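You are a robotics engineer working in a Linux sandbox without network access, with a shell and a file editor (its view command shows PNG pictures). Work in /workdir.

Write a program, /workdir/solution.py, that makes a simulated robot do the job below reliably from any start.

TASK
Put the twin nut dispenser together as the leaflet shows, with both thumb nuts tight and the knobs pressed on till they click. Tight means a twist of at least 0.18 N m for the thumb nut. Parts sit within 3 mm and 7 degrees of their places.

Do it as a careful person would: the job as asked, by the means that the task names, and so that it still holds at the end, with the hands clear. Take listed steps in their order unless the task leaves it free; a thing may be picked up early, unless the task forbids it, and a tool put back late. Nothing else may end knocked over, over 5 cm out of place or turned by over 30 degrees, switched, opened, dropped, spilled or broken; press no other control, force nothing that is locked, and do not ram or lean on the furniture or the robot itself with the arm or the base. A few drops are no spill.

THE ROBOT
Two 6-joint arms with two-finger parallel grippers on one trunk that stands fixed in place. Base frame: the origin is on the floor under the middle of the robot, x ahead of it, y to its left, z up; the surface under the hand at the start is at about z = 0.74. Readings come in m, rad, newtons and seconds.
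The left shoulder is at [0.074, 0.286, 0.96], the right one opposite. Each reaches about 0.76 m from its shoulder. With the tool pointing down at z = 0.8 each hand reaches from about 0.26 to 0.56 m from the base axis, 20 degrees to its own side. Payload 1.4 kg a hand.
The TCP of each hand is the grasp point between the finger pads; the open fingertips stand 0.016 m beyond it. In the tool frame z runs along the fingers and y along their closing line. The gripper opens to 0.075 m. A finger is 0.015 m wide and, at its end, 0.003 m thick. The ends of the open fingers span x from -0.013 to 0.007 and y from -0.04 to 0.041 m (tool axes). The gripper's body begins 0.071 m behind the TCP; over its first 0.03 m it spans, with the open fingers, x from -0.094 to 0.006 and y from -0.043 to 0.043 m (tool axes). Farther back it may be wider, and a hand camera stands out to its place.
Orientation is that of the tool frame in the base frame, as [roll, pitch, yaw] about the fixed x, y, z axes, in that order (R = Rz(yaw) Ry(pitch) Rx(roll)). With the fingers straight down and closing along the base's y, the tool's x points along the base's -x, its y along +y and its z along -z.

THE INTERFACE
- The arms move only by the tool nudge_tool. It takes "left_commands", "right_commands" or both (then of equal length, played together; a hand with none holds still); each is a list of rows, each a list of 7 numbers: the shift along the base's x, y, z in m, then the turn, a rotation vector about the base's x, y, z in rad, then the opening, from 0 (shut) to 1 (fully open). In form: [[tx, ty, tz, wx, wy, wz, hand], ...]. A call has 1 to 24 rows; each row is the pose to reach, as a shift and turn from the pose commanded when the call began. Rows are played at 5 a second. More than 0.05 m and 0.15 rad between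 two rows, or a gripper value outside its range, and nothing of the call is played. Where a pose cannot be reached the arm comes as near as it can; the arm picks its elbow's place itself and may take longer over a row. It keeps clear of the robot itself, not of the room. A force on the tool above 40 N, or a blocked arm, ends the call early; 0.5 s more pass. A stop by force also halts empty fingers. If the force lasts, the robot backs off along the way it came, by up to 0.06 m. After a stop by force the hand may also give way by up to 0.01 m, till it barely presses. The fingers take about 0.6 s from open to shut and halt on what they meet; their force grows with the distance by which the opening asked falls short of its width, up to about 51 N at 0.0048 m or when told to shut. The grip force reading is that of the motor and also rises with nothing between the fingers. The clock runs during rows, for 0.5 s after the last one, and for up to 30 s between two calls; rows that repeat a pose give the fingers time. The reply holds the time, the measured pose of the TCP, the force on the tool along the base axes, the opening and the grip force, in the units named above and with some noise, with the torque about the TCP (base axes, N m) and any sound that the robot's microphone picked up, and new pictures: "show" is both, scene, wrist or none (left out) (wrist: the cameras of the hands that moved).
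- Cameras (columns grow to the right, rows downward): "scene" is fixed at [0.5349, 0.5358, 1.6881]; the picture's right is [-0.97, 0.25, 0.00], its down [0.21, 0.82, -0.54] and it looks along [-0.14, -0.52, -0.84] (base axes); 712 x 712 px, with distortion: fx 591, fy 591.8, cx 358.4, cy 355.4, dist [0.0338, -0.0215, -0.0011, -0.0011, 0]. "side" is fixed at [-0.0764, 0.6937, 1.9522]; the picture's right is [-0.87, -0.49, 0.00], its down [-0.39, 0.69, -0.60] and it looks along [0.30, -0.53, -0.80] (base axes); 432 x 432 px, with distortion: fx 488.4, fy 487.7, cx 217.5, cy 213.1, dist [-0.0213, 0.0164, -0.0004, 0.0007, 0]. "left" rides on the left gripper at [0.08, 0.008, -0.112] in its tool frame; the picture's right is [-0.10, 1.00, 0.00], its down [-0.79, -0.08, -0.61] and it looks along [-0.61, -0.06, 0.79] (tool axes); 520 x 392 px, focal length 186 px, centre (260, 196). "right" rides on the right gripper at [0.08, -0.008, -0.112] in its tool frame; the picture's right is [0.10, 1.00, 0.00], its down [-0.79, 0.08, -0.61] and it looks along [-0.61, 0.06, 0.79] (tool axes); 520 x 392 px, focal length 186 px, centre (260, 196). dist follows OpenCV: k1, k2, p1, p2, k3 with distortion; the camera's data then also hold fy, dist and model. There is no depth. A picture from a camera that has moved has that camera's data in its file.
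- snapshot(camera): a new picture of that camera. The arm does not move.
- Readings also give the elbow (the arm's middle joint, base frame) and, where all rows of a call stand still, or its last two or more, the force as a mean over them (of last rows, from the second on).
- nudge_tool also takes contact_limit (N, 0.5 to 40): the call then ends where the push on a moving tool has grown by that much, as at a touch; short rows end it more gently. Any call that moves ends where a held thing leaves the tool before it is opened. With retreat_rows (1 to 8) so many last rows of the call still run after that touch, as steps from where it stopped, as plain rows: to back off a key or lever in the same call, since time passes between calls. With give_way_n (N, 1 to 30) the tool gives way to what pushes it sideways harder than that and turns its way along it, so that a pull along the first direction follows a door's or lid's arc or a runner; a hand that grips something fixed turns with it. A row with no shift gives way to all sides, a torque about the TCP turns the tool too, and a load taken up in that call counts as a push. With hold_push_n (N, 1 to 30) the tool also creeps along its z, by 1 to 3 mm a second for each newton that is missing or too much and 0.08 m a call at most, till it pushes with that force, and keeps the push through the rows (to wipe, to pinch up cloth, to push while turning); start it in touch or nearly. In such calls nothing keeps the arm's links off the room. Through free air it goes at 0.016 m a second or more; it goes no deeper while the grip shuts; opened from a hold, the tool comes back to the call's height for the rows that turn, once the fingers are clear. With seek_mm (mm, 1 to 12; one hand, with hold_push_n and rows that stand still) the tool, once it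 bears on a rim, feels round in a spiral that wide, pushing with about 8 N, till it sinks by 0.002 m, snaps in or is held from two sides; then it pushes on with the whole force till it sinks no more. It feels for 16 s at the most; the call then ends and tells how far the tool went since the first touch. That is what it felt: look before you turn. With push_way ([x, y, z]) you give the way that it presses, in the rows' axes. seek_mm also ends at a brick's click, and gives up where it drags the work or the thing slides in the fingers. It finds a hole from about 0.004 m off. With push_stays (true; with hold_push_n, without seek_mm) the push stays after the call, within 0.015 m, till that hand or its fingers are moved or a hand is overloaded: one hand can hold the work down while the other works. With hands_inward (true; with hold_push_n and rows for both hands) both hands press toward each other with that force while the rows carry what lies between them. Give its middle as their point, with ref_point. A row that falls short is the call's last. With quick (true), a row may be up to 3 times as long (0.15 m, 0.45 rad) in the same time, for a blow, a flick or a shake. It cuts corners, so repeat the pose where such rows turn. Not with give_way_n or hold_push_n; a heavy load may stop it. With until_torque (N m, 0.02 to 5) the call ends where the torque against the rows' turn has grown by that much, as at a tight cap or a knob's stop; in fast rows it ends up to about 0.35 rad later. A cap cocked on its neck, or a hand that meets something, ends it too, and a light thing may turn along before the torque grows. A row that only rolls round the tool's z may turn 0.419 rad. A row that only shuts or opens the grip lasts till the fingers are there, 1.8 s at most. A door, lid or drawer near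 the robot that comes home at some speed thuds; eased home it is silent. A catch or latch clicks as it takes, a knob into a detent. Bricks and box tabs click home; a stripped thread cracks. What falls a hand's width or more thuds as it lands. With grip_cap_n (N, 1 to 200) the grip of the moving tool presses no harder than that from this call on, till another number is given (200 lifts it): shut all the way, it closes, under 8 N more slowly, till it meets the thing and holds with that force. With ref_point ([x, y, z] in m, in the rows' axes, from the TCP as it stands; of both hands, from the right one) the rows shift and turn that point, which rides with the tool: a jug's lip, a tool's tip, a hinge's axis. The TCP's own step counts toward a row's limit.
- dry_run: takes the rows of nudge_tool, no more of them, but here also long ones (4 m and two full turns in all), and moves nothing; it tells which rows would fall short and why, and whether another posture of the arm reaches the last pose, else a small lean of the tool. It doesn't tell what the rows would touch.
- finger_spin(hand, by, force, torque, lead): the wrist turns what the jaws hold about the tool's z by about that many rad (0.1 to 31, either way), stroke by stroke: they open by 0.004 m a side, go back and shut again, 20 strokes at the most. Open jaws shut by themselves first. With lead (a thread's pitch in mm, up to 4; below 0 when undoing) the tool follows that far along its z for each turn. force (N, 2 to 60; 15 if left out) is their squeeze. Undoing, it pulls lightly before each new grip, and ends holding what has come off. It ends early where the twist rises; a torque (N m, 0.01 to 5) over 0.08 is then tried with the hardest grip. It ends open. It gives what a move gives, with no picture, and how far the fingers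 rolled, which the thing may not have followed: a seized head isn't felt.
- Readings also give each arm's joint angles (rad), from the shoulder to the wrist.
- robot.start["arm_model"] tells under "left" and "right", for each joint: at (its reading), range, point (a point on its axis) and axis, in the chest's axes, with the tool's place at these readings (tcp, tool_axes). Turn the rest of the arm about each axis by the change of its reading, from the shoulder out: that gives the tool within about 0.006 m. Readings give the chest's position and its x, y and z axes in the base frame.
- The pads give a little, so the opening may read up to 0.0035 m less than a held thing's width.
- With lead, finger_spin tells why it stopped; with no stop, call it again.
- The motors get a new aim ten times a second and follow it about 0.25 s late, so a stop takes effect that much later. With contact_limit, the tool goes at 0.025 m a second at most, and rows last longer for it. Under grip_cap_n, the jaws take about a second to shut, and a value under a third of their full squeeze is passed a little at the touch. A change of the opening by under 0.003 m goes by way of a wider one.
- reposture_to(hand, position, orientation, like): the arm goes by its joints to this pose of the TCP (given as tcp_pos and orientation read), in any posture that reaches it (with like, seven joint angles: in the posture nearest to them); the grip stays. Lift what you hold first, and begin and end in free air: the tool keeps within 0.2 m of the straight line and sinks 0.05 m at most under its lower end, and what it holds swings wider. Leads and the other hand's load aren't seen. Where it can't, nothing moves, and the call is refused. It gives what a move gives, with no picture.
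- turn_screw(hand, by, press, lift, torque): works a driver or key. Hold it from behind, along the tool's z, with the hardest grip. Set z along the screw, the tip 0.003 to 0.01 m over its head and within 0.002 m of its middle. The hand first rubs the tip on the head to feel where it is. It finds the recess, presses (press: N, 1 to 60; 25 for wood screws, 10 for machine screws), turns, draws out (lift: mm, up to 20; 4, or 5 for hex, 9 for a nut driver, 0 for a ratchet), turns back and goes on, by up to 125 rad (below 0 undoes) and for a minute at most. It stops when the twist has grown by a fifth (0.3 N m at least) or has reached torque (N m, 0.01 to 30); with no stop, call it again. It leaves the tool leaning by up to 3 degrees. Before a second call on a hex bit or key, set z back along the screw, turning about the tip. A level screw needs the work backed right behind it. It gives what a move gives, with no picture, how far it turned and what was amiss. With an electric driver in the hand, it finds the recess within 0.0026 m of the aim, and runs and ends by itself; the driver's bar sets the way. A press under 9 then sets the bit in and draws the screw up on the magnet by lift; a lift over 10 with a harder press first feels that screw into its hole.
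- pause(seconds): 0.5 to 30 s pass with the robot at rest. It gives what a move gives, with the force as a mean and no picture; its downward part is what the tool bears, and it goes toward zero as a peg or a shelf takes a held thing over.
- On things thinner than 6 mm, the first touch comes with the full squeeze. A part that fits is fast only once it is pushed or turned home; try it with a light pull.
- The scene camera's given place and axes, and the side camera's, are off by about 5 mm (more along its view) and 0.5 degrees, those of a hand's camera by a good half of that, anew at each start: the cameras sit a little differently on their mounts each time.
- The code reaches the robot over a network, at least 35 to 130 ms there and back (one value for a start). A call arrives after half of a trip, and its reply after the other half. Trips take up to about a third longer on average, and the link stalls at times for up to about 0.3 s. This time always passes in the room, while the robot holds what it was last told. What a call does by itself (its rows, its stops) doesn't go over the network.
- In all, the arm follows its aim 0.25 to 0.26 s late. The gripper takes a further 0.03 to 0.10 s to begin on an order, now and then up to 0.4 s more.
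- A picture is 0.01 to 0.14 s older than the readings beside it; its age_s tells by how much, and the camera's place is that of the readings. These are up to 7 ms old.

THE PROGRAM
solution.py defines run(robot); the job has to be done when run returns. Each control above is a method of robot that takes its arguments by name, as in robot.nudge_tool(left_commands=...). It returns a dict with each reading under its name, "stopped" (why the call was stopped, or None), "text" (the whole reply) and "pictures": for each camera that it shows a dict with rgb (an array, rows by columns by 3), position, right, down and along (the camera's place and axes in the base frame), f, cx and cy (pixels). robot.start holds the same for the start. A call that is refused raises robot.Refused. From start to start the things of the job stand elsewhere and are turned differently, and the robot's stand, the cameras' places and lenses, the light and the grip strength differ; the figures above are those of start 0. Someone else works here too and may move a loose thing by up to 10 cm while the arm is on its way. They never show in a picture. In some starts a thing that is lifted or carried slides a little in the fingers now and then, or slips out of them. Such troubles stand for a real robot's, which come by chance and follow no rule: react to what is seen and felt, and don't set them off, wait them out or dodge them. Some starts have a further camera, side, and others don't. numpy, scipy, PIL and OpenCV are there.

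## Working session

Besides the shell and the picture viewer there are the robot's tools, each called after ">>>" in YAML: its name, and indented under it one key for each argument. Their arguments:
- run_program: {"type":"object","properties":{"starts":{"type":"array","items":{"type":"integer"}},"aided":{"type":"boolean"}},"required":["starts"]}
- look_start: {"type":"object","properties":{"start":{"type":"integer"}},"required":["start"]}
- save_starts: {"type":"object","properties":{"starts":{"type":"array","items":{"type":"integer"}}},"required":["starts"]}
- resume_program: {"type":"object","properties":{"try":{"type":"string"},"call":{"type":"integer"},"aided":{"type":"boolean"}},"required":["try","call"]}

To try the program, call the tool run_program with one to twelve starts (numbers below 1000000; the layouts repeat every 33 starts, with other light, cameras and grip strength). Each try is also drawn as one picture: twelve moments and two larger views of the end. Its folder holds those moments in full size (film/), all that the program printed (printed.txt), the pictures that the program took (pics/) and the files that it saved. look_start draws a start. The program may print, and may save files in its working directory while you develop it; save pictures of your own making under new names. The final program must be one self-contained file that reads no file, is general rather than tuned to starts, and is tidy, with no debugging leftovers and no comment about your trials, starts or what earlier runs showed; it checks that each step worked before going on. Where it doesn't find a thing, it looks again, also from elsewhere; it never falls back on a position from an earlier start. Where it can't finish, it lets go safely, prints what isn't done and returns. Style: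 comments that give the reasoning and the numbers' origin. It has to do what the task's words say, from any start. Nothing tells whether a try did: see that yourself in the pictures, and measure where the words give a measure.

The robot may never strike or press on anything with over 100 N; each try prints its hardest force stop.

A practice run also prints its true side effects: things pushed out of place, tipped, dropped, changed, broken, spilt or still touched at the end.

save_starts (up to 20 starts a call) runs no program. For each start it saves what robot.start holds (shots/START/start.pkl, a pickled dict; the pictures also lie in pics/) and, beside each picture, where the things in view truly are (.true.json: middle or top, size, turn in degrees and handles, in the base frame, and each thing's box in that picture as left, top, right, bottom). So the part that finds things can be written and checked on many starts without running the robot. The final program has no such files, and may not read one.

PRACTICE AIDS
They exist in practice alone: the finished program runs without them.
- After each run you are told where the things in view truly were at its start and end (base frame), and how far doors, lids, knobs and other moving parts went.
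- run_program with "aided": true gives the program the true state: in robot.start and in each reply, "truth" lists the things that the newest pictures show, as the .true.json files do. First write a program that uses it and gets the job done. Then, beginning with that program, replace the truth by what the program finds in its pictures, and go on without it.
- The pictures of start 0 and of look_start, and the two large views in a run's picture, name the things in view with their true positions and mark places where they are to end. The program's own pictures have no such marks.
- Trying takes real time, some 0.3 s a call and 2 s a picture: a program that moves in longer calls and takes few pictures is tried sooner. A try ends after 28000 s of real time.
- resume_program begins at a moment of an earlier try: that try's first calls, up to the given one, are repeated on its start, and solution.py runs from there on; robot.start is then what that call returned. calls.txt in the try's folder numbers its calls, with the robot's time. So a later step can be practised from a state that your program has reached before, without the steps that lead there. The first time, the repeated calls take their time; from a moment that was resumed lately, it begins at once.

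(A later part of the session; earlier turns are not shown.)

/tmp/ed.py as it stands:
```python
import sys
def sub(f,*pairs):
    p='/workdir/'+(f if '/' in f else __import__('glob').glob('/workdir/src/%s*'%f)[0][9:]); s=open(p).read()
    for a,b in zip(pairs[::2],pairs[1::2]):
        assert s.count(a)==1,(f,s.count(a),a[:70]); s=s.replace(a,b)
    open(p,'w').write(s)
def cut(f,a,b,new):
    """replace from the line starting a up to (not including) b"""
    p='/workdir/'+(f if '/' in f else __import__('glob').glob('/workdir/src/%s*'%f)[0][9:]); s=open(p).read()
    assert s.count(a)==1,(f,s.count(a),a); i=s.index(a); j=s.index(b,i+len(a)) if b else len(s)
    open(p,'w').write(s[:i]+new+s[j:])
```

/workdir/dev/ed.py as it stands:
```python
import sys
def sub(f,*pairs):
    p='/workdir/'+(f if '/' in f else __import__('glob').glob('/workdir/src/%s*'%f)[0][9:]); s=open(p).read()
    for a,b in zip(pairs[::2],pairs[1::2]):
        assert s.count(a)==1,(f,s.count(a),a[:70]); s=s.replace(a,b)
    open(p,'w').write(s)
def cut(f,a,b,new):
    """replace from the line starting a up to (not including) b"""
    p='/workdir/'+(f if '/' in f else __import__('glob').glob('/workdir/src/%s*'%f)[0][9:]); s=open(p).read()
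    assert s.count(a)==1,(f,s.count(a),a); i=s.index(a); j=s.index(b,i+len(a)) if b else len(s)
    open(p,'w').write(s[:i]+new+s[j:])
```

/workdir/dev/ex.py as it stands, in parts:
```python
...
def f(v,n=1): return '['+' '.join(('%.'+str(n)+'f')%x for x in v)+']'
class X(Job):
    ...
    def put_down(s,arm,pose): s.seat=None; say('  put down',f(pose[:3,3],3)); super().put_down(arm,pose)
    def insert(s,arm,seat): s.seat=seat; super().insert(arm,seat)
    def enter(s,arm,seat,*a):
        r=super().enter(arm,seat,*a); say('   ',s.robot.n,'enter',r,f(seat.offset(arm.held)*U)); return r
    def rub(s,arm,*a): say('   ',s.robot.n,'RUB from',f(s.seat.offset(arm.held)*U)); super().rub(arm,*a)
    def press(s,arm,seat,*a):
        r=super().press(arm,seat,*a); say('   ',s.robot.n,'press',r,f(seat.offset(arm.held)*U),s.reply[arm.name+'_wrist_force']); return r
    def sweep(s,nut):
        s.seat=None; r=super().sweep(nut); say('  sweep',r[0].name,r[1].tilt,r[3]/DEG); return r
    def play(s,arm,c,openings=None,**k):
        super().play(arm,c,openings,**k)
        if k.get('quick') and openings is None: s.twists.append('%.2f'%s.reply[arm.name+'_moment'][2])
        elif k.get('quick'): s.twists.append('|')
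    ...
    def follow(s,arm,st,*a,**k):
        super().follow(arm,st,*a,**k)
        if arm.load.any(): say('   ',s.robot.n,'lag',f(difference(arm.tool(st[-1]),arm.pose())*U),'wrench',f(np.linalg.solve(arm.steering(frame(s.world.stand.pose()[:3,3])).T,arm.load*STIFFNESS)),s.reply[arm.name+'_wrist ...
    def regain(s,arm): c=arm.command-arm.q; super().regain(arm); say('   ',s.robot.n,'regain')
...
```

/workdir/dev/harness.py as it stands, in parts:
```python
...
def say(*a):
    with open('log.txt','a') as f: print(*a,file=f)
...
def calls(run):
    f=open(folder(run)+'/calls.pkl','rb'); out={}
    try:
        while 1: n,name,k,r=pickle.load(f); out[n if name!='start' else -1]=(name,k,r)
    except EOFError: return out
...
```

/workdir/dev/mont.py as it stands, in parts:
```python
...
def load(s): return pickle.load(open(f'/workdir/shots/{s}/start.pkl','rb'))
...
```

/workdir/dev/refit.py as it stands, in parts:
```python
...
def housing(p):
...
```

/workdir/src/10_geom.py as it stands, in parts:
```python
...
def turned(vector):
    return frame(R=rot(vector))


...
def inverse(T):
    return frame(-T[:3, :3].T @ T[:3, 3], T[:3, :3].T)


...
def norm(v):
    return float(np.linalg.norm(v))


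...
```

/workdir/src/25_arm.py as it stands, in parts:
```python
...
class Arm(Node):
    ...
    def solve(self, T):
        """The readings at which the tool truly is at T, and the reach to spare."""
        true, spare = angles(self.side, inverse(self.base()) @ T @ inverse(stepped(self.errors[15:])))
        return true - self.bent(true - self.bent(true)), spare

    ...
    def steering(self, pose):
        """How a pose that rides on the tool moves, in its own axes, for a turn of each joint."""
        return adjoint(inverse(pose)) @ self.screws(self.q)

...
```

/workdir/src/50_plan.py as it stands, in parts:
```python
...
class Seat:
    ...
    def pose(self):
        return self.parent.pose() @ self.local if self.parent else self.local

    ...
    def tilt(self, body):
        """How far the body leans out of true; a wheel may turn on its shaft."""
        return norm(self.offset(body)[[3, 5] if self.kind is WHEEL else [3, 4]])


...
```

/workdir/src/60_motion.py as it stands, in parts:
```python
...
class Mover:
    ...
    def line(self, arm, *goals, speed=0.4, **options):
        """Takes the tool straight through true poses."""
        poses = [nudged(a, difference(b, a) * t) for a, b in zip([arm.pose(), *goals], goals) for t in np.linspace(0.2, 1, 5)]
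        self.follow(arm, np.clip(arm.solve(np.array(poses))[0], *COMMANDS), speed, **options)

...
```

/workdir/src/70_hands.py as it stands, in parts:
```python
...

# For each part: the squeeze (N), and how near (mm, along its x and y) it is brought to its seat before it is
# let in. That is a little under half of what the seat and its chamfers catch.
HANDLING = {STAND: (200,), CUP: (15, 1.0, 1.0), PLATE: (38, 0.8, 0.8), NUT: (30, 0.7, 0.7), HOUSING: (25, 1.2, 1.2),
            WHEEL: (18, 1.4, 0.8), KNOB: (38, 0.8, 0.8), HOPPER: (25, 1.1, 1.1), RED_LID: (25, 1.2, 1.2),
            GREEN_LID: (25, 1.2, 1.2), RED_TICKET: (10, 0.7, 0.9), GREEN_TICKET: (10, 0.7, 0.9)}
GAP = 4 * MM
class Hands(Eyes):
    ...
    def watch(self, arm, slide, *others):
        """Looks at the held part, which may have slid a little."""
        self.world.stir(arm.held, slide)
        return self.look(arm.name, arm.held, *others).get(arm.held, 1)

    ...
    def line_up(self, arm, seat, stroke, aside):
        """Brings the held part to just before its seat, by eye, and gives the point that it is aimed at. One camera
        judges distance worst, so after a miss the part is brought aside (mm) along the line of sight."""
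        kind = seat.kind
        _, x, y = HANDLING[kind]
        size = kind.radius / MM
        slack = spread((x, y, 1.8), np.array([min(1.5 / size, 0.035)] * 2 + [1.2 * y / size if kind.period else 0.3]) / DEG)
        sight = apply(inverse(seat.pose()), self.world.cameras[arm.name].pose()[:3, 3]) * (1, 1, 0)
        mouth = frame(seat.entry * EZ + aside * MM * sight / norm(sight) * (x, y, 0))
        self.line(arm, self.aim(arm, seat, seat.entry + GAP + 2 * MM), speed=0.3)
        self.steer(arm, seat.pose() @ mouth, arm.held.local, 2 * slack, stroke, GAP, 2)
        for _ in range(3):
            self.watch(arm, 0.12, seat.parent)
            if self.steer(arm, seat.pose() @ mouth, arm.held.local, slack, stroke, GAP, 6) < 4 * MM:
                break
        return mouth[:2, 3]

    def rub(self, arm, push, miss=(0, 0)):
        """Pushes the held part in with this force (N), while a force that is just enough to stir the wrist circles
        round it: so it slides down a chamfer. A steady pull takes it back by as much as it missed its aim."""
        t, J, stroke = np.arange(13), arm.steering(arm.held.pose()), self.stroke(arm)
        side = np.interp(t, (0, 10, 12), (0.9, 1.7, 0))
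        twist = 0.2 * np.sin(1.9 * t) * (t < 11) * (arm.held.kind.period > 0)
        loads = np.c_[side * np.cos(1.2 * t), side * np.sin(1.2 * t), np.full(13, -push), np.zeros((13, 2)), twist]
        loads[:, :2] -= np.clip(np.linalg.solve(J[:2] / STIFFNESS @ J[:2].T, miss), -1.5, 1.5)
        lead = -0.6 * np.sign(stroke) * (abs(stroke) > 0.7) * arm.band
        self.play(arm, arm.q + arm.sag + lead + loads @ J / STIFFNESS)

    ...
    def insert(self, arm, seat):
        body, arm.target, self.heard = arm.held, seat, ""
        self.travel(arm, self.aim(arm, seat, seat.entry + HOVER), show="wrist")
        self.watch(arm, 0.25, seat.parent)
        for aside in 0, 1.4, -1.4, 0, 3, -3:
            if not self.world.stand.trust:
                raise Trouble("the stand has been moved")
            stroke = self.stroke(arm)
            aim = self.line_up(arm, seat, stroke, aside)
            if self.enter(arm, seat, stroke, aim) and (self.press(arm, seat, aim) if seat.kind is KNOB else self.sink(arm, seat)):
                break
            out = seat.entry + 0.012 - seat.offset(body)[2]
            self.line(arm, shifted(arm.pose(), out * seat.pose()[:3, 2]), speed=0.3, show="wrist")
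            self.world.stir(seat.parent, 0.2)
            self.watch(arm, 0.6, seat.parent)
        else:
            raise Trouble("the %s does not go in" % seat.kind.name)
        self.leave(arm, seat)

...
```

```bash
cd /workdir; python3 - <<'E'
import sys; sys.path.insert(0,'dev')
from ed import *
cut('70','    def rub(self, arm, push, miss=(0, 0)):','    def insert(',
'''    def rub(self, arm, seat, aim, depth, rounds, push=2.5):
        """Drags the held part round the aim in a widening spiral, with a light push (N), till it has sunk to this depth.
        After 6 rounds the spiral is 4 mm wide. A part with corners is also twisted to and fro."""
        J, stroke, t = arm.steering(arm.held.pose()), self.stroke(arm), np.arange(10 * rounds)[:, None]
        give = J / STIFFNESS
        turns = np.linalg.solve(give[:3] @ J[:3].T, give[:3])[:2]
        size, out, ahead = 0.15 + t / 70, np.c_[np.cos(0.8 * t), np.sin(0.8 * t)], np.c_[-np.sin(0.8 * t), np.cos(0.8 * t)]
        path = arm.q + (4 * MM * size * out + aim - seat.offset(arm.held)[:2]) @ turns
        # The commands lead by the joints' friction and the rim's. Joints that stand still are made ready to go down.
        lead = np.clip(2 * ahead @ turns - 0.6 * np.sign(stroke) * (abs(stroke) > 0.7), -1, 1) * arm.band * (0.7 + 0.6 * size)
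        loads = 0.6 * push * size * ahead @ give[:2] - push * give[2] + 0.2 * np.sin(1.9 * t) * give[5] * (seat.kind.period > 0)
        for commands in np.split(path + arm.sag + lead + loads, rounds):
            if seat.offset(arm.held)[2] > depth:
                self.play(arm, commands)
        return seat.offset(arm.held)[2] <= depth

    def enter(self, arm, seat, stroke, aim):
        """Lets the part into the mouth of its seat, and feels for it if the part comes down on the rim."""
        self.follow(arm, [arm.q + stroke * (seat.entry - seat.offset(arm.held)[2] - 6 * MM)], 0.12, free=False)
        depth = max(seat.entry - 3.5 * MM, seat.offset(arm.held)[2] - 3 * MM)
        return self.rub(arm, seat, aim, depth, HANDLING[seat.kind][3])

    def sink(self, arm, seat):
        """Takes a part that has entered to the bottom of its seat."""
        for shake in False, True:
            if shake:
                self.rub(arm, seat, (0, 0), MM, 2, 3.5)
            self.line(arm, self.aim(arm, seat, -3 * MM), speed=0.25, free=False, show="wrist")
            quality = self.watch(arm, 0.3, seat.parent)
            offset = seat.offset(arm.held)
            if offset[2] < 3 * MM:
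                break
        # What is this far in and upright will drop the rest of the way.
        return (offset[2] < max(3 * MM, seat.entry - 0.014) and norm(offset[:2]) < 4.5 * MM
                and seat.tilt(arm.held) < 12 * DEG and quality > 0.35)

    def press(self, arm, seat, aim):
        """Slides a knob along its shaft and presses till it clicks; from about 9 N on the stand would tip.
        The wheel has 3 mm of play behind it, so a knob that stops far short of that has met the shaft's end."""
        home = self.aim(arm, seat, -3 * MM)
        self.line(arm, home, speed=0.15, free=False)
        if not self.rub(arm, seat, aim, 2 * MM, HANDLING[KNOB][3]):
            return False
        # The knob only takes when it is square to the shaft, so it is rocked (degrees) as the push (N) grows.
        for push, *rock in (1.5, 0, 0), (3, 0, 0), (3, 3, 0), (3, -3, 0), (3, 0, 3), (3, 0, -3), (5, 0, 0):
            if "snap" in self.heard:
                break
            # The shaft is 26 mm over the plate and its end 69 mm before the housing's back edge, so a level push
            # would tip the housing. It has to slope down by more than that ratio.
            J, up = arm.steering(arm.held.pose())[:3], seat.pose()[2, :3]
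            arm.load = -push * (EZ + 0.5 * up) @ J / STIFFNESS
            goal = home @ arm.held.local @ turned(np.r_[rock, 0] * DEG) @ inverse(arm.held.local)
            self.line(arm, goal, speed=0.15, free=False)
        arm.load = np.zeros(6)
        return "snap" in self.heard

''')
sub('70','''# For each part: the squeeze (N), and how near (mm, along its x and y) it is brought to its seat before it is
# let in. That is a little under half of what the seat and its chamfers catch.
HANDLING = {STAND: (200,), CUP: (15, 1.0, 1.0), PLATE: (38, 0.8, 0.8), NUT: (30, 0.7, 0.7), HOUSING: (25, 1.2, 1.2),
            WHEEL: (18, 1.4, 0.8), KNOB: (38, 0.8, 0.8), HOPPER: (25, 1.1, 1.1), RED_LID: (25, 1.2, 1.2),
            GREEN_LID: (25, 1.2, 1.2), RED_TICKET: (10, 0.7, 0.9), GREEN_TICKET: (10, 0.7, 0.9)}''',
'''# For each part: the squeeze (N); how near (mm, along its x and y) it is brought to its seat before it is let in,
# which is a little under half of what the seat and its chamfers catch; and the rounds of feeling for the seat,
# which are few where that is loose itself.
HANDLING = {STAND: (200,), CUP: (15, 1.0, 1.0, 3), PLATE: (38, 0.8, 0.8, 4), NUT: (30, 0.7, 0.7, 6),
            HOUSING: (25, 1.1, 1.1, 6), WHEEL: (18, 1.4, 0.8, 3), KNOB: (38, 0.8, 0.8, 3), HOPPER: (25, 1.1, 1.1, 4),
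            **dict.fromkeys(LIDS, (25, 1.2, 1.2, 3)), **dict.fromkeys(TICKETS, (10, 0.7, 0.9, 4))}''',
'_, x, y = HANDLING[kind]','x, y = HANDLING[kind][1:3]',
'aside * MM * sight / norm(sight) * (x, y, 0))','aside * MM * sight / norm(sight))',
'for aside in 0, 1.4, -1.4, 0, 3, -3:','for aside in 0, 1.5, -1.5, 0, 3, -3:')
sub('dev/ex.py',"""    def rub(s,arm,*a): say('   ',s.robot.n,'RUB from',f(s.seat.offset(arm.held)*U)); super().rub(arm,*a)""",
"""    def rub(s,arm,*a):
        n,o=s.robot.n,s.seat.offset(arm.held); r=super().rub(arm,*a)
        if s.robot.n>n: say('   ',n,'RUB from',f(o*U),'rounds',s.robot.n-n,r,f(s.seat.offset(arm.held)*U))
        return r""",
"if arm.load.any(): say('   ',s.robot.n,'lag'","if arm.load.any() and arm.held: say('   ',s.robot.n,'push',f(s.seat.offset(arm.held)*U),s.reply[arm.name+'_wrist_force'])\n        elif arm.load.any(): say('   ',s.robot.n,'lag'")
E
grep -n "load" src/*.py | grep "arm.load\|self.load"; sed -n 87,130p runs/027_start7/log.txt | cut -c1-330; sed -n 45,87p runs/027_start7/log.txt | cut -c1-400
```

```text
src/25_arm.py:187:        self.command, self.opening, self.load = self.q.copy(), min(self.width, OPEN), np.zeros(6)
src/60_motion.py:99:            commands.append(place + ways * arm.band + arm.sag + arm.load)
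src/70_hands.py:64:        arm.held, arm.load = None, np.zeros(6)
src/70_hands.py:182:            arm.load = -push * (EZ + 0.5 * up) @ J / STIFFNESS
src/70_hands.py:185:        arm.load = np.zeros(6)
src/70_hands.py:309:            arm.load = wrench @ J / STIFFNESS
== thumb nut call 293 t 568.5 cpu 36
  pick thumb nut right tilt 0 w 24.6 at [0.209 -0.422 0.748] trust 0.97
    294 look nut 0.97  
    296 steer 1 from 4.7 [1.7 0.2 1.0 0.5 0.2 0.1]
    298 look nut 0.97  
    width 24.2 in hand [-1.6 -0.2 -1.5 0.0 -0.9 -0.0]
    299 look nut 1.00 stand 0.95 off [-2.6 0.2 20.3 -0.8 -0.1 0.2] 
    301 look nut 1.00 stand 0.96 off [-1.8 1.7 9.9 0.2 0.1 0.2] 
    304 steer 3 from 2.0 [0.7 1.4 9.2 0.1 -0.3 4.8]
    305 RUB from [0.8 1.3 6.2 -0.2 -0.3 4.8]
    306 enter False [0.6 1.4 6.1 -0.2 -0.4 4.8]
    307 look nut 0.96 stand 0.97 off [1.6 -1.2 14.1 -0.5 -0.5 4.6] 
    309 look nut 0.89 stand 0.95 off [-0.6 1.2 11.4 0.4 -0.1 0.4] 
    311 steer 2 from 1.8 [0.7 1.1 11.4 0.5 -0.3 2.6]
    312 RUB from [0.4 -0.0 6.3 -0.4 -0.4 2.6]
    313 enter True [-0.7 -0.7 2.4 -0.5 -0.4 2.7]
    314 look nut 0.94 stand 0.95 off [-0.2 -0.6 1.6 0.2 0.1 0.4] 
    sink True
    leave
    316 look nut 0.97 off [-0.4 0.4 0.4 0.2 -0.1 -0.1] 
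== screw call 316 t 608.4 cpu 41
  sweep right 0 210.0
    317 look nut 0.98  
    363 look stand -1.00  e-t(abs) [-2.8 6.0 1.6]
    twists 0.07 | 0.07 | 0.05 | 0.07 | 0.05 | 0.08 | 0.04 | 0.05 | 0.10 | 0.05 0.09 0.06 0.06 0.08 | 0.09 0.14 0.59 | 0.56
    nut [-118.8 0.3 98.0] 
== housing call 363 t 739.9 cpu 43
  pick housing right tilt 12 w 58.0 at [0.233 -0.637 0.772] trust 0.94
    365 look housing 1.00  e-t(abs) [-1.8 5.6 0.6]
    368 look housing 0.99  e-t [0.6 1.3 0.4] tilt 0
    width 57.4 in hand [3.2 0.0 0.3 -0.1 0.6 -0.0]
    369 look housing 0.98 stand 0.99 off [-2.7 -1.2 40.8 -0.0 -0.2 -0.3] e-t [-0.8 1.4 -0.6] tilt 0
    371 look housing 1.00 stand 0.99 off [-1.5 0.5 28.8 0.1 -0.1 -0.3] e-t [0.4 1.0 -0.5] tilt 0
    374 steer 3 from 3.0 [0.2 0.7 28.3 0.0 -0.9 -0.6]
    375 RUB from [-0.5 -1.6 22.3 -1.1 -0.7 -0.5]
    376 enter False [-0.2 -1.6 22.1 -1.1 -0.7 -0.7]
    377 look housing 1.00 stand 0.99 off [-0.0 -4.0 32.8 -1.3 -0.6 -0.7] e-t [-0.4 1.4 0.4] tilt 2
    379 steer 1 from 3.8 [0.4 0.4 28.0 0.2 0.2 0.0]
    380 look housing 0.99 stand 1.00 off [0.3 0.6 28.0 0.3 0.1 0.2] e-t [0.3 1.1 -0.4] tilt 0
    381 enter True [-1.2 -0.9 15.2 -1.3 0.4 0.4]
    382 look housing 0.98 stand 0.99 off [-0.0 -0.6 -0.6 -0.3 0.2 -0.4] e-t [0.1 1.2 -0.9] tilt 0
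    sink True
    leave
    384 look housing 1.00 off [0.1 -1.2 -0.0 -0.8 -0.0 -0.5] e-t [0.1 0.9 0.6] tilt 0
== thumb nut call 53 t 109.0 cpu 26
  pick thumb nut right tilt 12 w 24.6 at [0.261 -0.118 0.748] trust 0.99
    54 look nut 1.00  e-t(abs) [-3.8 6.7 -0.1]
    57 look nut 1.00  e-t [-1.4 -0.1 -0.1] tilt 1
    width 24.6 in hand [0.9 0.0 0.4 -0.1 0.5 0.0]
    58 look nut 0.96 stand 0.97 off [0.9 1.6 23.7 -0.7 0.0 0.8] e-t [0.6 0.7 -0.4] tilt 1
    60 steer 1 from 2.8 [0.5 -0.5 9.8 -0.0 -0.2 1.0]
    61 look nut 0.97 stand 0.97 off [1.6 -0.4 9.0 -0.1 -0.6 0.7] e-t [0.1 0.5 -0.0] tilt 1
    63 steer 2 from 2.3 [0.3 1.0 8.5 0.2 0.1 -1.8]
    64 RUB from [0.5 -0.9 5.0 -0.6 0.0 -1.9]
    65 enter True [-0.3 -0.3 1.8 -0.4 -0.0 -1.9]
    66 look nut 0.93 stand 0.99 off [-0.3 0.8 -0.4 -0.4 -0.2 -0.3] e-t [0.1 0.5 -0.4] tilt 0
    sink True
    leave
    68 look nut 0.97 off [-0.2 0.3 0.4 0.2 -0.2 -0.0] e-t [-0.1 0.0 0.3] tilt 0
== screw call 68 t 137.8 cpu 30
  sweep right 0 210.0
    69 look nut 0.98  e-t [0.2 0.2 -0.1] tilt 0
    163 look stand 0.99  e-t(abs) [-2.5 6.8 1.6]
  TROUBLE 163 the thumb nut is not tight
    twists 0.08 | 0.08 | 0.05 | 0.07 | 0.08 | 0.04 | 0.08 | 0.05 | 0.04 | 0.04 0.08 0.05 0.04 0.05 | 0.04 0.07 0.50 | 0.20 | 0.19 0.30 | 0.09 0.21 | 0.16 0.24 | 0.12 0.23 | 0.07 0.20 | 0.14 0.24 | 0.11 0.23 | 0.17 0.20 | 0.15 0.22 | 0.18 0.21 | 0.14 0.24 | 0.16 0.20
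== screw call 163 t 370.2 cpu 32
  sweep right 0 210.0
    164 look nut 0.84  e-t [0.2 0.2 -0.3] tilt 0
  STOP 169 stopped in row 5 (right hand): the held thing left the tool; the commanded pose is now the measured one
  TROUBLE 170 stopped in row 5 (right hand): the held thing left the tool; the commanded pose is now the measured one
    twists 0.16 0.16
  TROUBLE 174 the arm fell short
    176 regain
== screw call 176 t 392.7 cpu 33
  sweep right 0 210.0
    177 look nut 0.87  e-t [0.2 1.2 -0.3] tilt 0
  STOP 188 stopped in row 7 (right hand): the held thing left the tool; the commanded pose is now the measured one
  TROUBLE 189 stopped in row 7 (right hand): the held thing left the tool; the commanded pose is now the measured one
    twists 0.21 | 0.21 | 0.19 0.16
    193 regain
== screw call 193 t 423.6 cpu 34
  sweep right 0 210.0
    194 look nut 0.88  e-t [0.2 1.2 -0.1] tilt 0
    293 look stand 0.99  e-t(abs) [-2.8 6.5 1.6]
    twists 0.16 0.23 | 0.22 | 0.25 | 0.21 | 0.21 | 0.21 | 0.24 | 0.21 | 0.21 | 0.24 | 0.24 | 0.22 | 0.24 | 0.24 | 0.26 | 0.20 | 0.21 | 0.24 | 0.25 | 0.26 | 0.27 | 0.27 | 0.29
    nut [117.9 0.7 97.9] e-t [-0.1 1.3 -0.1] tilt 0
== thumb nut call 293 t 568.5 cpu 36
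```

```bash
cd /workdir; cat dev/rd.py; python3 - <<'E'
import sys; sys.path.insert(0,'dev')
from harness import *
def show(run,a,b,arm):
    C=calls(run)
    for n in range(a,b):
        name,k,r=C[n]
        if 'time_s' not in r: continue
        rows=k.get(arm+'_commands')
        print(n,'%.1f'%r['time_s'],len(rows) if rows else name,'open %.2f'%rows[-1][6] if rows else '',np.array(r[arm+'_tcp_pos'])*1e3,'yaw %.0f'%(r[arm+'_orientation'][2]/DEG),'w %.1f'%(r[arm+'_width']*1e3),'g',r[arm+'_grasp_force'],r[arm+'_wrist_force'],r[arm+'_moment'],r.get('heard') or '',(r['stopped'] or '')[:40])
show('027_7',101,132,'right'); print(); show('027_7',164,176,'right'); print(); show('027_7',194,215,'right');print(); show('027_7',352,363,'right')
E
```

```text
from harness import *
C=calls(sys.argv[1])
for a in sys.argv[2:]:
    a,_,b=a.partition('-')
    for n in range(int(a),int(b or a)+1):
        name,k,r=C[n]; side=[s for s in('left','right') if s+'_commands' in k]
        if not side: print(n,name,k); continue
        s=side[0]; rows=np.array(k[s+'_commands']); T=frame(r[s+'_tcp_pos'],Rotation.from_euler('xyz',r[s+'_orientation']).as_matrix()); q,sp=angles(1 if s=='right' else -1,T)
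        extra=[l for l in r['text'].split('\n') if ':' not in l[:28] and 'joints allow' not in l]
        print(n,s[0],len(rows),'cmd',(rows[-1,:3]*1e3).round(0),'p',r[s+'_tcp_pos'],'q',q.round(2),'F',r[s+'_wrist_force'],'w',r[s+'_width'],*[e[:200] for e in extra])
101 241.4 7 open 0.00 [ 418.4 -455.4  860.4] yaw -173 w 24.9 g 27.2 [-2.7, 0.8, -0.3] [0.11, 0.13, 0.08]  
102 243.4 7 open 0.00 [ 420.3 -453.8  860.9] yaw 140 w 24.9 g 27.1 [3.7, -0.6, 0.2] [0.0, -0.13, 0.05]  
103 245.4 7 open 0.00 [ 422.2 -452.7  859.5] yaw 92 w 24.9 g 27.3 [2.5, -1.7, -1.1] [-0.13, -0.2, 0.04]  
104 247.4 7 open 0.00 [ 423.7 -451.7  856.6] yaw 45 w 24.9 g 27.2 [1.3, -2.1, -0.2] [-0.19, -0.12, 0.05]  
105 251.4 16 open 0.59 [ 419.4 -457.9  853.8] yaw -107 w 44.9 g 0.1 [3.9, -1.4, -0.7] [0.0, 0.04, -0.02]  
106 253.2 1 open 0.00 [ 419.  -457.4  853.7] yaw -106 w 24.6 g 27.1 [3.1, -0.7, -1.0] [0.05, 0.17, -0.07]  
107 254.7 5 open 0.00 [ 417.  -458.8  855. ] yaw -125 w 24.6 g 26.4 [-2.3, -0.2, 0.2] [0.11, 0.2, 0.04]  
108 256.9 7 open 0.00 [ 416.6 -455.8  857.5] yaw -173 w 24.2 g 26.7 [-4.5, 1.7, 0.2] [-0.03, 0.01, 0.07]  
109 258.9 7 open 0.00 [ 418.  -452.3  858.4] yaw 142 w 23.5 g 26.3 [2.6, -2.0, 0.3] [0.04, -0.02, 0.5]  
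110 261.9 11 open 0.59 [ 419.7 -455.4  855.7] yaw -107 w 44.4 g 0.1 [2.9, -1.7, 0.1] [-0.03, 0.06, -0.09]  
111 263.5 1 open 0.00 [ 419.5 -455.   855.8] yaw -106 w 24.9 g 27.3 [1.8, -1.5, 0.8] [0.05, 0.14, -0.09]  
112 265.6 5 open 0.00 [ 419.2 -455.7  857. ] yaw -125 w 23.3 g 25.9 [-3.5, 1.3, 0.2] [0.08, 0.12, 0.2]  
113 267.1 4 open 0.59 [ 420.3 -456.7  856.3] yaw -106 w 44.2 g 0.0 [4.0, -0.7, -0.3] [0.03, 0.03, -0.08]  
114 268.7 1 open 0.00 [ 418.9 -456.9  855.8] yaw -106 w 24.9 g 26.8 [3.9, -0.9, -0.2] [-0.04, -0.06, -0.05]  
115 270.8 5 open 0.00 [ 419.3 -455.   856.6] yaw -125 w 23.3 g 27.1 [-1.8, 2.1, 0.8] [-0.06, 0.01, 0.19]  
116 273.3 7 open 0.00 [ 428.1 -454.   858.8] yaw -172 w 22.2 g 27.7 [-0.9, 1.9, 0.0] [0.09, 0.08, 0.3]  
117 275.7 8 open 0.59 [ 419.6 -457.2  855.8] yaw -106 w 44.2 g 0.0 [3.8, -0.5, -0.3] [0.04, 0.06, -0.06]  
118 277.3 1 open 0.00 [ 419.2 -457.   855.7] yaw -106 w 24.9 g 26.7 [3.0, -1.1, 0.3] [0.04, 0.07, -0.04]  
119 279.4 5 open 0.00 [ 419.3 -455.1  856.8] yaw -125 w 24.2 g 25.5 [-2.8, 0.7, -0.8] [0.03, 0.17, 0.09]  
120 281.8 7 open 0.00 [ 428.3 -454.   859.4] yaw -172 w 22.2 g 26.6 [-2.2, 2.5, -0.1] [0.01, -0.06, 0.21]  
121 284.2 8 open 0.59 [ 417.  -458.2  856. ] yaw -106 w 44.2 g 0.1 [3.6, -1.7, -0.7] [0.05, 0.0, -0.03]  
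122 285.8 1 open 0.00 [ 418.3 -458.7  856.4] yaw -106 w 25.1 g 26.2 [3.2, -1.6, 0.8] [0.08, 0.07, -0.05]  
123 287.9 5 open 0.00 [ 418.7 -456.   857.8] yaw -126 w 24.2 g 27.5 [-3.8, 1.6, 1.1] [0.04, 0.07, 0.16]  
124 290.4 7 open 0.00 [ 428.1 -454.4  860.3] yaw -172 w 22.4 g 26.9 [-2.3, 2.4, -0.1] [0.1, -0.02, 0.24]  
125 292.8 8 open 0.59 [ 419.7 -458.1  857.1] yaw -106 w 44.4 g 0.0 [2.7, -1.3, 0.0] [0.02, 0.03, -0.05]  
126 294.3 1 open 0.00 [ 418.7 -457.5  857. ] yaw -106 w 24.9 g 27.3 [3.1, -1.3, -0.5] [0.05, 0.0, -0.04]  
127 296.4 5 open 0.00 [ 419.1 -455.4  858.1] yaw -126 w 24.2 g 26.3 [-3.0, 1.8, 0.2] [-0.06, -0.05, 0.12]  
128 298.9 7 open 0.00 [ 428.3 -454.1  860.2] yaw -172 w 22.2 g 26.6 [-0.8, 1.5, 0.4] [0.13, 0.03, 0.23]  
129 301.3 8 open 0.59 [ 419.4 -457.7  855.9] yaw -106 w 44.2 g 0.1 [3.2, -1.9, -1.1] [0.07, -0.01, -0.06]  
130 302.9 1 open 0.00 [ 418.8 -457.3  855.9] yaw -106 w 24.9 g 27.0 [4.5, -1.8, -0.5] [0.05, 0.19, -0.07]  
131 304.9 5 open 0.00 [ 419.2 -455.   857.2] yaw -126 w 24.2 g 28.1 [-3.7, 2.1, 0.3] [-0.01, 0.06, 0.07]  

164 374.1 13 open 0.59 [ 419.7 -456.8  893.4] yaw -106 w 44.7 g 0.1 [2.9, -1.6, 0.5] [0.05, 0.0, -0.05]  
165 375.9 4 open 0.59 [ 417.2 -456.2  855.3] yaw -106 w 44.7 g 0.0 [-0.5, -0.4, 1.3] [0.01, 0.02, -0.04]  
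166 377.5 1 open 0.00 [ 418.5 -456.7  853.6] yaw -106 w 24.6 g 26.8 [-0.9, -0.2, 1.9] [0.09, 0.1, -0.02]  
167 379.1 5 open 0.00 [ 419.  -454.9  855.1] yaw -125 w 24.6 g 25.7 [-3.3, 2.1, -0.9] [0.01, 0.0, 0.16]  
168 381.6 7 open 0.00 [ 427.3 -454.6  857.1] yaw -172 w 22.4 g 27.2 [-2.3, 2.2, -0.5] [-0.1, -0.06, 0.16]  
169 383.1 7 open 0.00 [ 437.1 -457.1  857.9] yaw 166 w 13.0 g 0.5 [0.2, -0.1, 0.1] [-0.02, 0.05, 0.0]  stopped in row 5 (right hand): the held 
170 384.2 pause  [ 438.5 -459.7  857.5] yaw 167 w 0.0 g 0.0 [3.3, -1.3, 0.3] [-0.02, 0.01, -0.04]  
171 385.4 2 open 0.21 [ 436.9 -459.5  857.7] yaw 168 w 16.1 g 0.1 [0.6, -0.2, 0.3] [-0.02, -0.03, -0.02]  
172 386.7 4 open 0.21 [ 430.9 -457.2  902.1] yaw 168 w 16.1 g 0.0 [0.5, -0.4, -1.4] [0.02, -0.02, -0.04]  
173 389.6 11 open 0.21 [ 233.1 -410.5 1051.5] yaw 146 w 16.1 g 0.1 [1.4, -1.4, 1.3] [-0.03, -0.02, 0.06]  
174 390.7 pause  [ 233.  -410.5 1051.4] yaw 146 w 16.1 g 0.0 [2.0, -0.3, 1.1] [-0.02, -0.05, 0.03]  
175 391.5 1 open 0.21 [ 222.9 -409.  1049.1] yaw 143 w 16.1 g 0.0 [1.6, -0.5, 1.0] [0.03, 0.04, 0.04]  

194 428.2 19 open 0.59 [ 418.3 -456.1  894.8] yaw -106 w 45.1 g 0.1 [-4.0, 0.8, -0.7] [0.02, 0.02, -0.08]  
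195 430.0 4 open 0.59 [ 418.9 -456.5  858.3] yaw -106 w 45.1 g 0.0 [0.2, 0.6, 0.8] [0.04, 0.03, -0.01]  
196 430.8 1 open 0.59 [ 420.  -457.8  857.4] yaw -106 w 45.1 g 0.0 [-0.8, 1.3, 0.1] [-0.06, 0.0, -0.04]  
197 431.5 1 open 0.59 [ 420.2 -455.5  854.6] yaw -106 w 45.1 g 0.0 [-2.3, 0.8, 1.1] [-0.04, -0.01, 0.01]  
198 433.1 1 open 0.00 [ 418.5 -454.7  853.3] yaw -106 w 24.6 g 26.7 [-2.0, 0.2, 3.0] [-0.13, -0.21, 0.13]  
199 435.3 5 open 0.00 [ 420.4 -452.5  854.7] yaw -125 w 24.2 g 27.3 [-2.3, 2.4, 0.1] [0.04, 0.0, 0.16]  
200 437.7 7 open 0.00 [ 429.7 -453.4  856.9] yaw -172 w 19.6 g 27.3 [-1.5, 2.0, -0.9] [0.06, 0.03, 0.23]  
201 440.1 8 open 0.59 [ 420.1 -458.   852.7] yaw -107 w 44.7 g 0.2 [3.4, -1.0, -0.4] [0.0, 0.0, -0.04]  
202 440.9 1 open 0.59 [ 417.8 -456.9  852.8] yaw -107 w 44.7 g 0.3 [1.4, -0.2, -1.9] [-0.02, 0.0, -0.04]  
203 441.7 1 open 0.59 [ 417.2 -457.6  853.8] yaw -107 w 44.7 g 0.1 [1.1, -0.1, -1.1] [-0.05, 0.02, 0.02]  
204 443.3 1 open 0.00 [ 417.9 -457.5  854.7] yaw -107 w 24.6 g 27.1 [0.5, 0.1, 0.2] [-0.09, -0.04, 0.06]  
205 444.9 5 open 0.00 [ 418.8 -455.1  855.9] yaw -125 w 24.6 g 26.6 [-3.4, 1.0, 0.1] [0.01, 0.0, 0.22]  
206 446.5 4 open 0.59 [ 419.3 -455.9  858.2] yaw -107 w 44.7 g 0.1 [4.4, -1.3, -0.2] [0.04, 0.01, -0.1]  
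207 447.2 1 open 0.59 [ 418.4 -456.3  857.1] yaw -106 w 44.7 g 0.0 [-2.5, 1.2, 0.3] [-0.02, -0.04, 0.0]  
208 449.0 1 open 0.00 [ 418.3 -456.4  856.8] yaw -107 w 24.6 g 27.6 [-1.4, 0.0, 1.1] [0.03, -0.02, -0.01]  
209 450.6 5 open 0.00 [ 417.4 -457.5  857.9] yaw -125 w 24.6 g 28.3 [-4.0, 1.5, 0.6] [-0.05, 0.12, 0.25]  
210 452.2 4 open 0.59 [ 419.8 -455.5  856.5] yaw -107 w 44.7 g 0.1 [4.2, -2.2, -0.6] [-0.03, -0.03, -0.04]  
211 453.8 1 open 0.00 [ 418.8 -454.9  856.5] yaw -106 w 24.6 g 27.4 [2.5, -1.8, -0.8] [-0.03, 0.05, -0.01]  
212 455.4 5 open 0.00 [ 417.4 -457.7  857.8] yaw -125 w 24.6 g 28.6 [-4.3, 2.0, 2.1] [-0.03, -0.06, 0.21]  
213 457.0 4 open 0.59 [ 421.1 -456.8  857. ] yaw -107 w 44.7 g 0.1 [3.1, -1.8, -0.7] [-0.01, 0.02, -0.03]  
214 458.6 1 open 0.00 [ 419.  -455.8  854.9] yaw -106 w 24.6 g 26.9 [3.1, -2.5, 0.6] [0.05, 0.0, -0.04]  

352 717.4 7 open 0.00 [ 420.  -226.9  856.6] yaw 136 w 24.4 g 26.0 [2.5, -0.1, -0.4] [0.1, -0.16, 0.06]  
353 719.4 7 open 0.00 [ 420.  -227.   854.2] yaw 89 w 24.4 g 25.8 [2.9, -0.1, -0.6] [-0.1, -0.06, 0.08]  
354 723.4 16 open 0.59 [ 418.6 -228.5  852.2] yaw -62 w 44.4 g 0.0 [3.8, 0.2, 0.0] [-0.02, 0.04, -0.03]  
355 724.9 1 open 0.00 [ 418.1 -228.4  851.9] yaw -61 w 23.8 g 26.2 [2.4, -0.4, 0.0] [-0.06, 0.0, -0.01]  
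356 726.5 5 open 0.00 [ 418.4 -231.1  853.3] yaw -81 w 23.5 g 25.7 [-1.4, 0.0, -0.3] [-0.03, 0.31, 0.09]  
357 728.7 7 open 0.00 [ 418.5 -230.   855.7] yaw -128 w 23.5 g 27.9 [-2.9, -0.6, 0.2] [-0.08, 0.24, 0.14]  
358 730.8 7 open 0.00 [ 420.  -228.2  856.6] yaw -173 w 24.2 g 31.5 [-3.1, -0.3, 0.2] [0.09, -0.06, 0.59]  
359 733.8 11 open 0.59 [ 418.4 -228.6  851.9] yaw -62 w 45.1 g 0.1 [3.4, 0.8, -0.6] [-0.03, 0.01, -0.03]  
360 735.6 1 open 0.00 [ 418.2 -228.7  852.3] yaw -61 w 24.6 g 27.3 [3.1, 0.1, -0.3] [0.0, 0.14, -0.09]  
361 737.1 5 open 0.00 [ 418.4 -229.4  853.9] yaw -78 w 23.3 g 27.1 [-3.8, 0.4, -0.3] [0.04, 0.07, 0.56]  
362 738.3 2 open 0.59 [ 418.  -228.5  853.8] yaw -78 w 44.2 g 0.0 [-0.6, -0.7, -0.3] [-0.05, -0.01, -0.03]  
```

```bash
cd /workdir; grep -h "twists" runs/02[2-7]_*/log.txt | sed 's/.*twists//' | awk '{n=split($0,a,"|"); s=""; for(i=(n>6?n-5:1);i<=n;i++) s=s"|"a[i]; print n, s}' | cut -c1-200
```

```text
18 | 0.05 | 0.06 0.08 0.07 0.06 | 0.07 0.08 0.06 0.07 | 0.06 0.07 0.08 0.06 | 0.08 0.09 0.08 0.26 | 0.52
14 | 0.02 | 0.04 0.06 0.06 0.07 0.02 | 0.08 0.11 0.36 | 0.23 | 0.18 0.49 | 0.48
19 | 0.08 | 0.06 0.06 0.09 0.06 | 0.08 0.04 0.06 0.06 | 0.12 0.08 0.07 0.09 | 0.07 0.09 0.09 0.13 | 0.35
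8 | 0.08 | 0.05 | 0.07 | 0.07 | 0.09 | 0.09
21 | 0.04 0.11 0.10 | 0.06 0.05 0.06 | 0.07 0.08 0.23 | 0.23 | 0.26 | 0.30
13 | 0.10 | 0.05 | 0.10 0.08 0.05 0.04 0.06 | 0.02 0.06 0.03 0.09 0.07 | 0.04 0.17 0.53 | 0.48
14 | 0.08 | 0.07 0.06 0.02 0.07 0.05 | 0.02 0.06 0.06 0.07 0.10 | 0.08 0.28 | 0.12 0.65 | 0.56
23 | 0.07 | 0.09 0.10 0.11 | 0.07 0.09 0.08 | 0.07 0.07 0.08 | 0.06 0.08 0.31 | 0.41
21 | 0.09 | 0.06 0.03 0.07 | 0.05 0.05 0.12 | 0.04 0.08 0.13 | 0.06 0.27 | 0.40
13 | 0.04 | 0.03 | 0.06 0.06 0.05 0.06 0.08 | 0.08 0.17 0.49 | 0.01 0.29 | 0.30
12 | 0.04 | 0.08 | 0.05 | 0.07 0.07 0.09 0.05 0.06 | 0.06 0.05 0.06 0.23 | 0.50
12 | 0.07 | 0.06 | 0.03 0.01 0.02 0.08 0.05 | 0.01 0.07 0.08 0.00 0.06 | 0.05 0.02 0.23 | 0.30
18 | 0.08 | 0.10 | 0.01 0.06 0.06 0.09 | 0.09 0.06 0.05 0.08 | 0.15 0.56 | 0.50
13 | 0.04 | 0.03 | 0.07 0.05 0.05 0.12 0.08 | 0.04 0.08 0.12 0.08 0.08 | 0.05 0.35 | 0.33
19 | 0.05 | 0.04 | 0.07 0.08 0.07 0.01 | 0.11 0.09 0.08 0.09 | 0.08 0.10 0.39 | 0.48
18 | 0.08 | 0.05 | 0.05 0.05 0.07 0.08 | 0.05 0.08 0.09 0.09 | 0.19 0.61 | 0.53
20 | 0.03 | 0.14 | 0.09 0.10 0.09 | 0.07 0.07 0.08 | 0.08 0.11 0.28 | 0.53
12 | 0.04 | 0.04 | 0.04 0.06 0.07 0.07 0.04 | 0.03 0.07 0.05 0.05 0.02 | 0.05 0.02 0.18 0.61 | 0.49
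13 | 0.06 | 0.10 | 0.05 | 0.05 0.07 0.11 0.07 0.10 | 0.08 0.10 0.08 0.08 0.14 | 0.33
13 | 0.09 | 0.02 | 0.06 0.06 0.07 0.03 0.07 | 0.10 0.07 0.32 | 0.10 0.57 | 0.64
13 | 0.07 | 0.04 | 0.03 | 0.05 0.04 0.05 0.02 0.06 | 0.09 0.12 0.56 | 0.46
12 | 0.05 | 0.07 | 0.06 | 0.06 0.07 0.08 0.09 0.07 | 0.07 0.03 0.15 0.51 | 0.44
14 | 0.09 | 0.09 | 0.05 0.05 0.06 0.08 0.08 | 0.06 0.26 | 0.11 0.64 | 0.53
3 | 0.01 | 0.09 |
0 
0 
0 
0 
0 
18 | 0.07 | 0.09 | 0.08 0.08 0.07 0.08 | 0.12 0.07 0.10 0.09 | 0.08 0.11 0.07 0.26 | 0.47
20 | 0.07 | 0.10 | 0.07 0.07 0.05 | 0.10 0.10 0.09 | 0.06 0.23 | 0.33
13 | 0.05 | 0.05 | 0.06 0.03 0.03 0.08 0.07 | 0.06 0.07 0.29 | 0.25 | 0.39
14 | 0.07 | 0.04 | 0.07 | 0.07 0.05 0.06 0.10 0.08 | 0.04 0.39 | 0.52
12 | 0.06 | 0.03 | 0.04 | 0.05 0.05 0.06 0.06 0.07 | 0.03 0.08 0.17 0.58 | 0.44
19 | 0.06 | 0.07 0.06 0.05 0.10 | 0.04 0.09 0.05 0.13 | 0.24 | 0.23 | 0.36
26 | 0.12 0.08 0.10 | 0.10 0.04 0.10 | 0.08 0.05 0.08 | 0.10 0.08 0.10 | 0.24 | 0.40
18 | 0.10 | 0.02 | 0.09 0.04 0.10 0.10 | 0.05 0.07 0.05 0.04 | 0.10 0.47 | 0.53
21 | 0.07 | 0.08 0.06 0.11 | 0.05 0.05 0.05 | 0.05 0.12 0.54 | 0.11 0.21 | 0.38
12 | 0.06 | 0.07 | 0.03 | 0.07 0.06 0.03 0.09 0.00 | 0.03 0.11 0.50 | 0.47
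18 | 0.09 | 0.04 | 0.05 0.07 0.06 0.03 | 0.08 0.08 0.10 0.04 | 0.16 0.48 | 0.58
12 | 0.03 | 0.03 | 0.06 | 0.06 0.04 0.05 0.03 0.04 | 0.07 0.09 0.27 | 0.50
15 | 0.09 | 0.06 | 0.07 0.07 0.05 0.07 | 0.02 0.07 0.05 0.06 | 0.10 0.55 | 0.50
12 | 0.03 | 0.06 | 0.10 | 0.04 0.02 0.09 0.06 0.06 | 0.05 0.08 0.57 | 0.46
12 | 0.05 | 0.11 | 0.06 | 0.06 0.05 0.06 0.03 0.04 | 0.07 0.08 0.41 | 0.07 0.14
1 | 0.46
13 | 0.06 | 0.09 | 0.07 | 0.09 0.05 0.09 0.07 0.10 | 0.08 0.06 0.06 0.07 0.08 | 0.28
12 | 0.06 | 0.05 | 0.04 | 0.05 0.09 0.09 0.07 0.08 | 0.10 0.12 0.29 | 0.48
22 | 0.05 | 0.10 | 0.12 | 0.09 0.10 0.11 | 0.10 0.10 0.37 | 0.54
6 | 0.08 | 0.09 | 0.04 | 0.05 | 0.05 | 0.06
15 | 0.05 0.05 0.08 0.09 | 0.04 0.06 0.10 0.03 | 0.06 0.07 0.05 0.03 | 0.09 0.08 0.08 0.05 | 0.08 0.23 | 0.39
24 | 0.11 0.23 | 0.17 0.20 | 0.15 0.22 | 0.18 0.21 | 0.14 0.24 | 0.16 0.20
1 | 0.16 0.16
3 | 0.21 | 0.21 | 0.19 0.16
23 | 0.24 | 0.25 | 0.26 | 0.27 | 0.27 | 0.29
12 | 0.04 | 0.05 | 0.10 | 0.05 0.09 0.06 0.06 0.08 | 0.09 0.14 0.59 | 0.56
```

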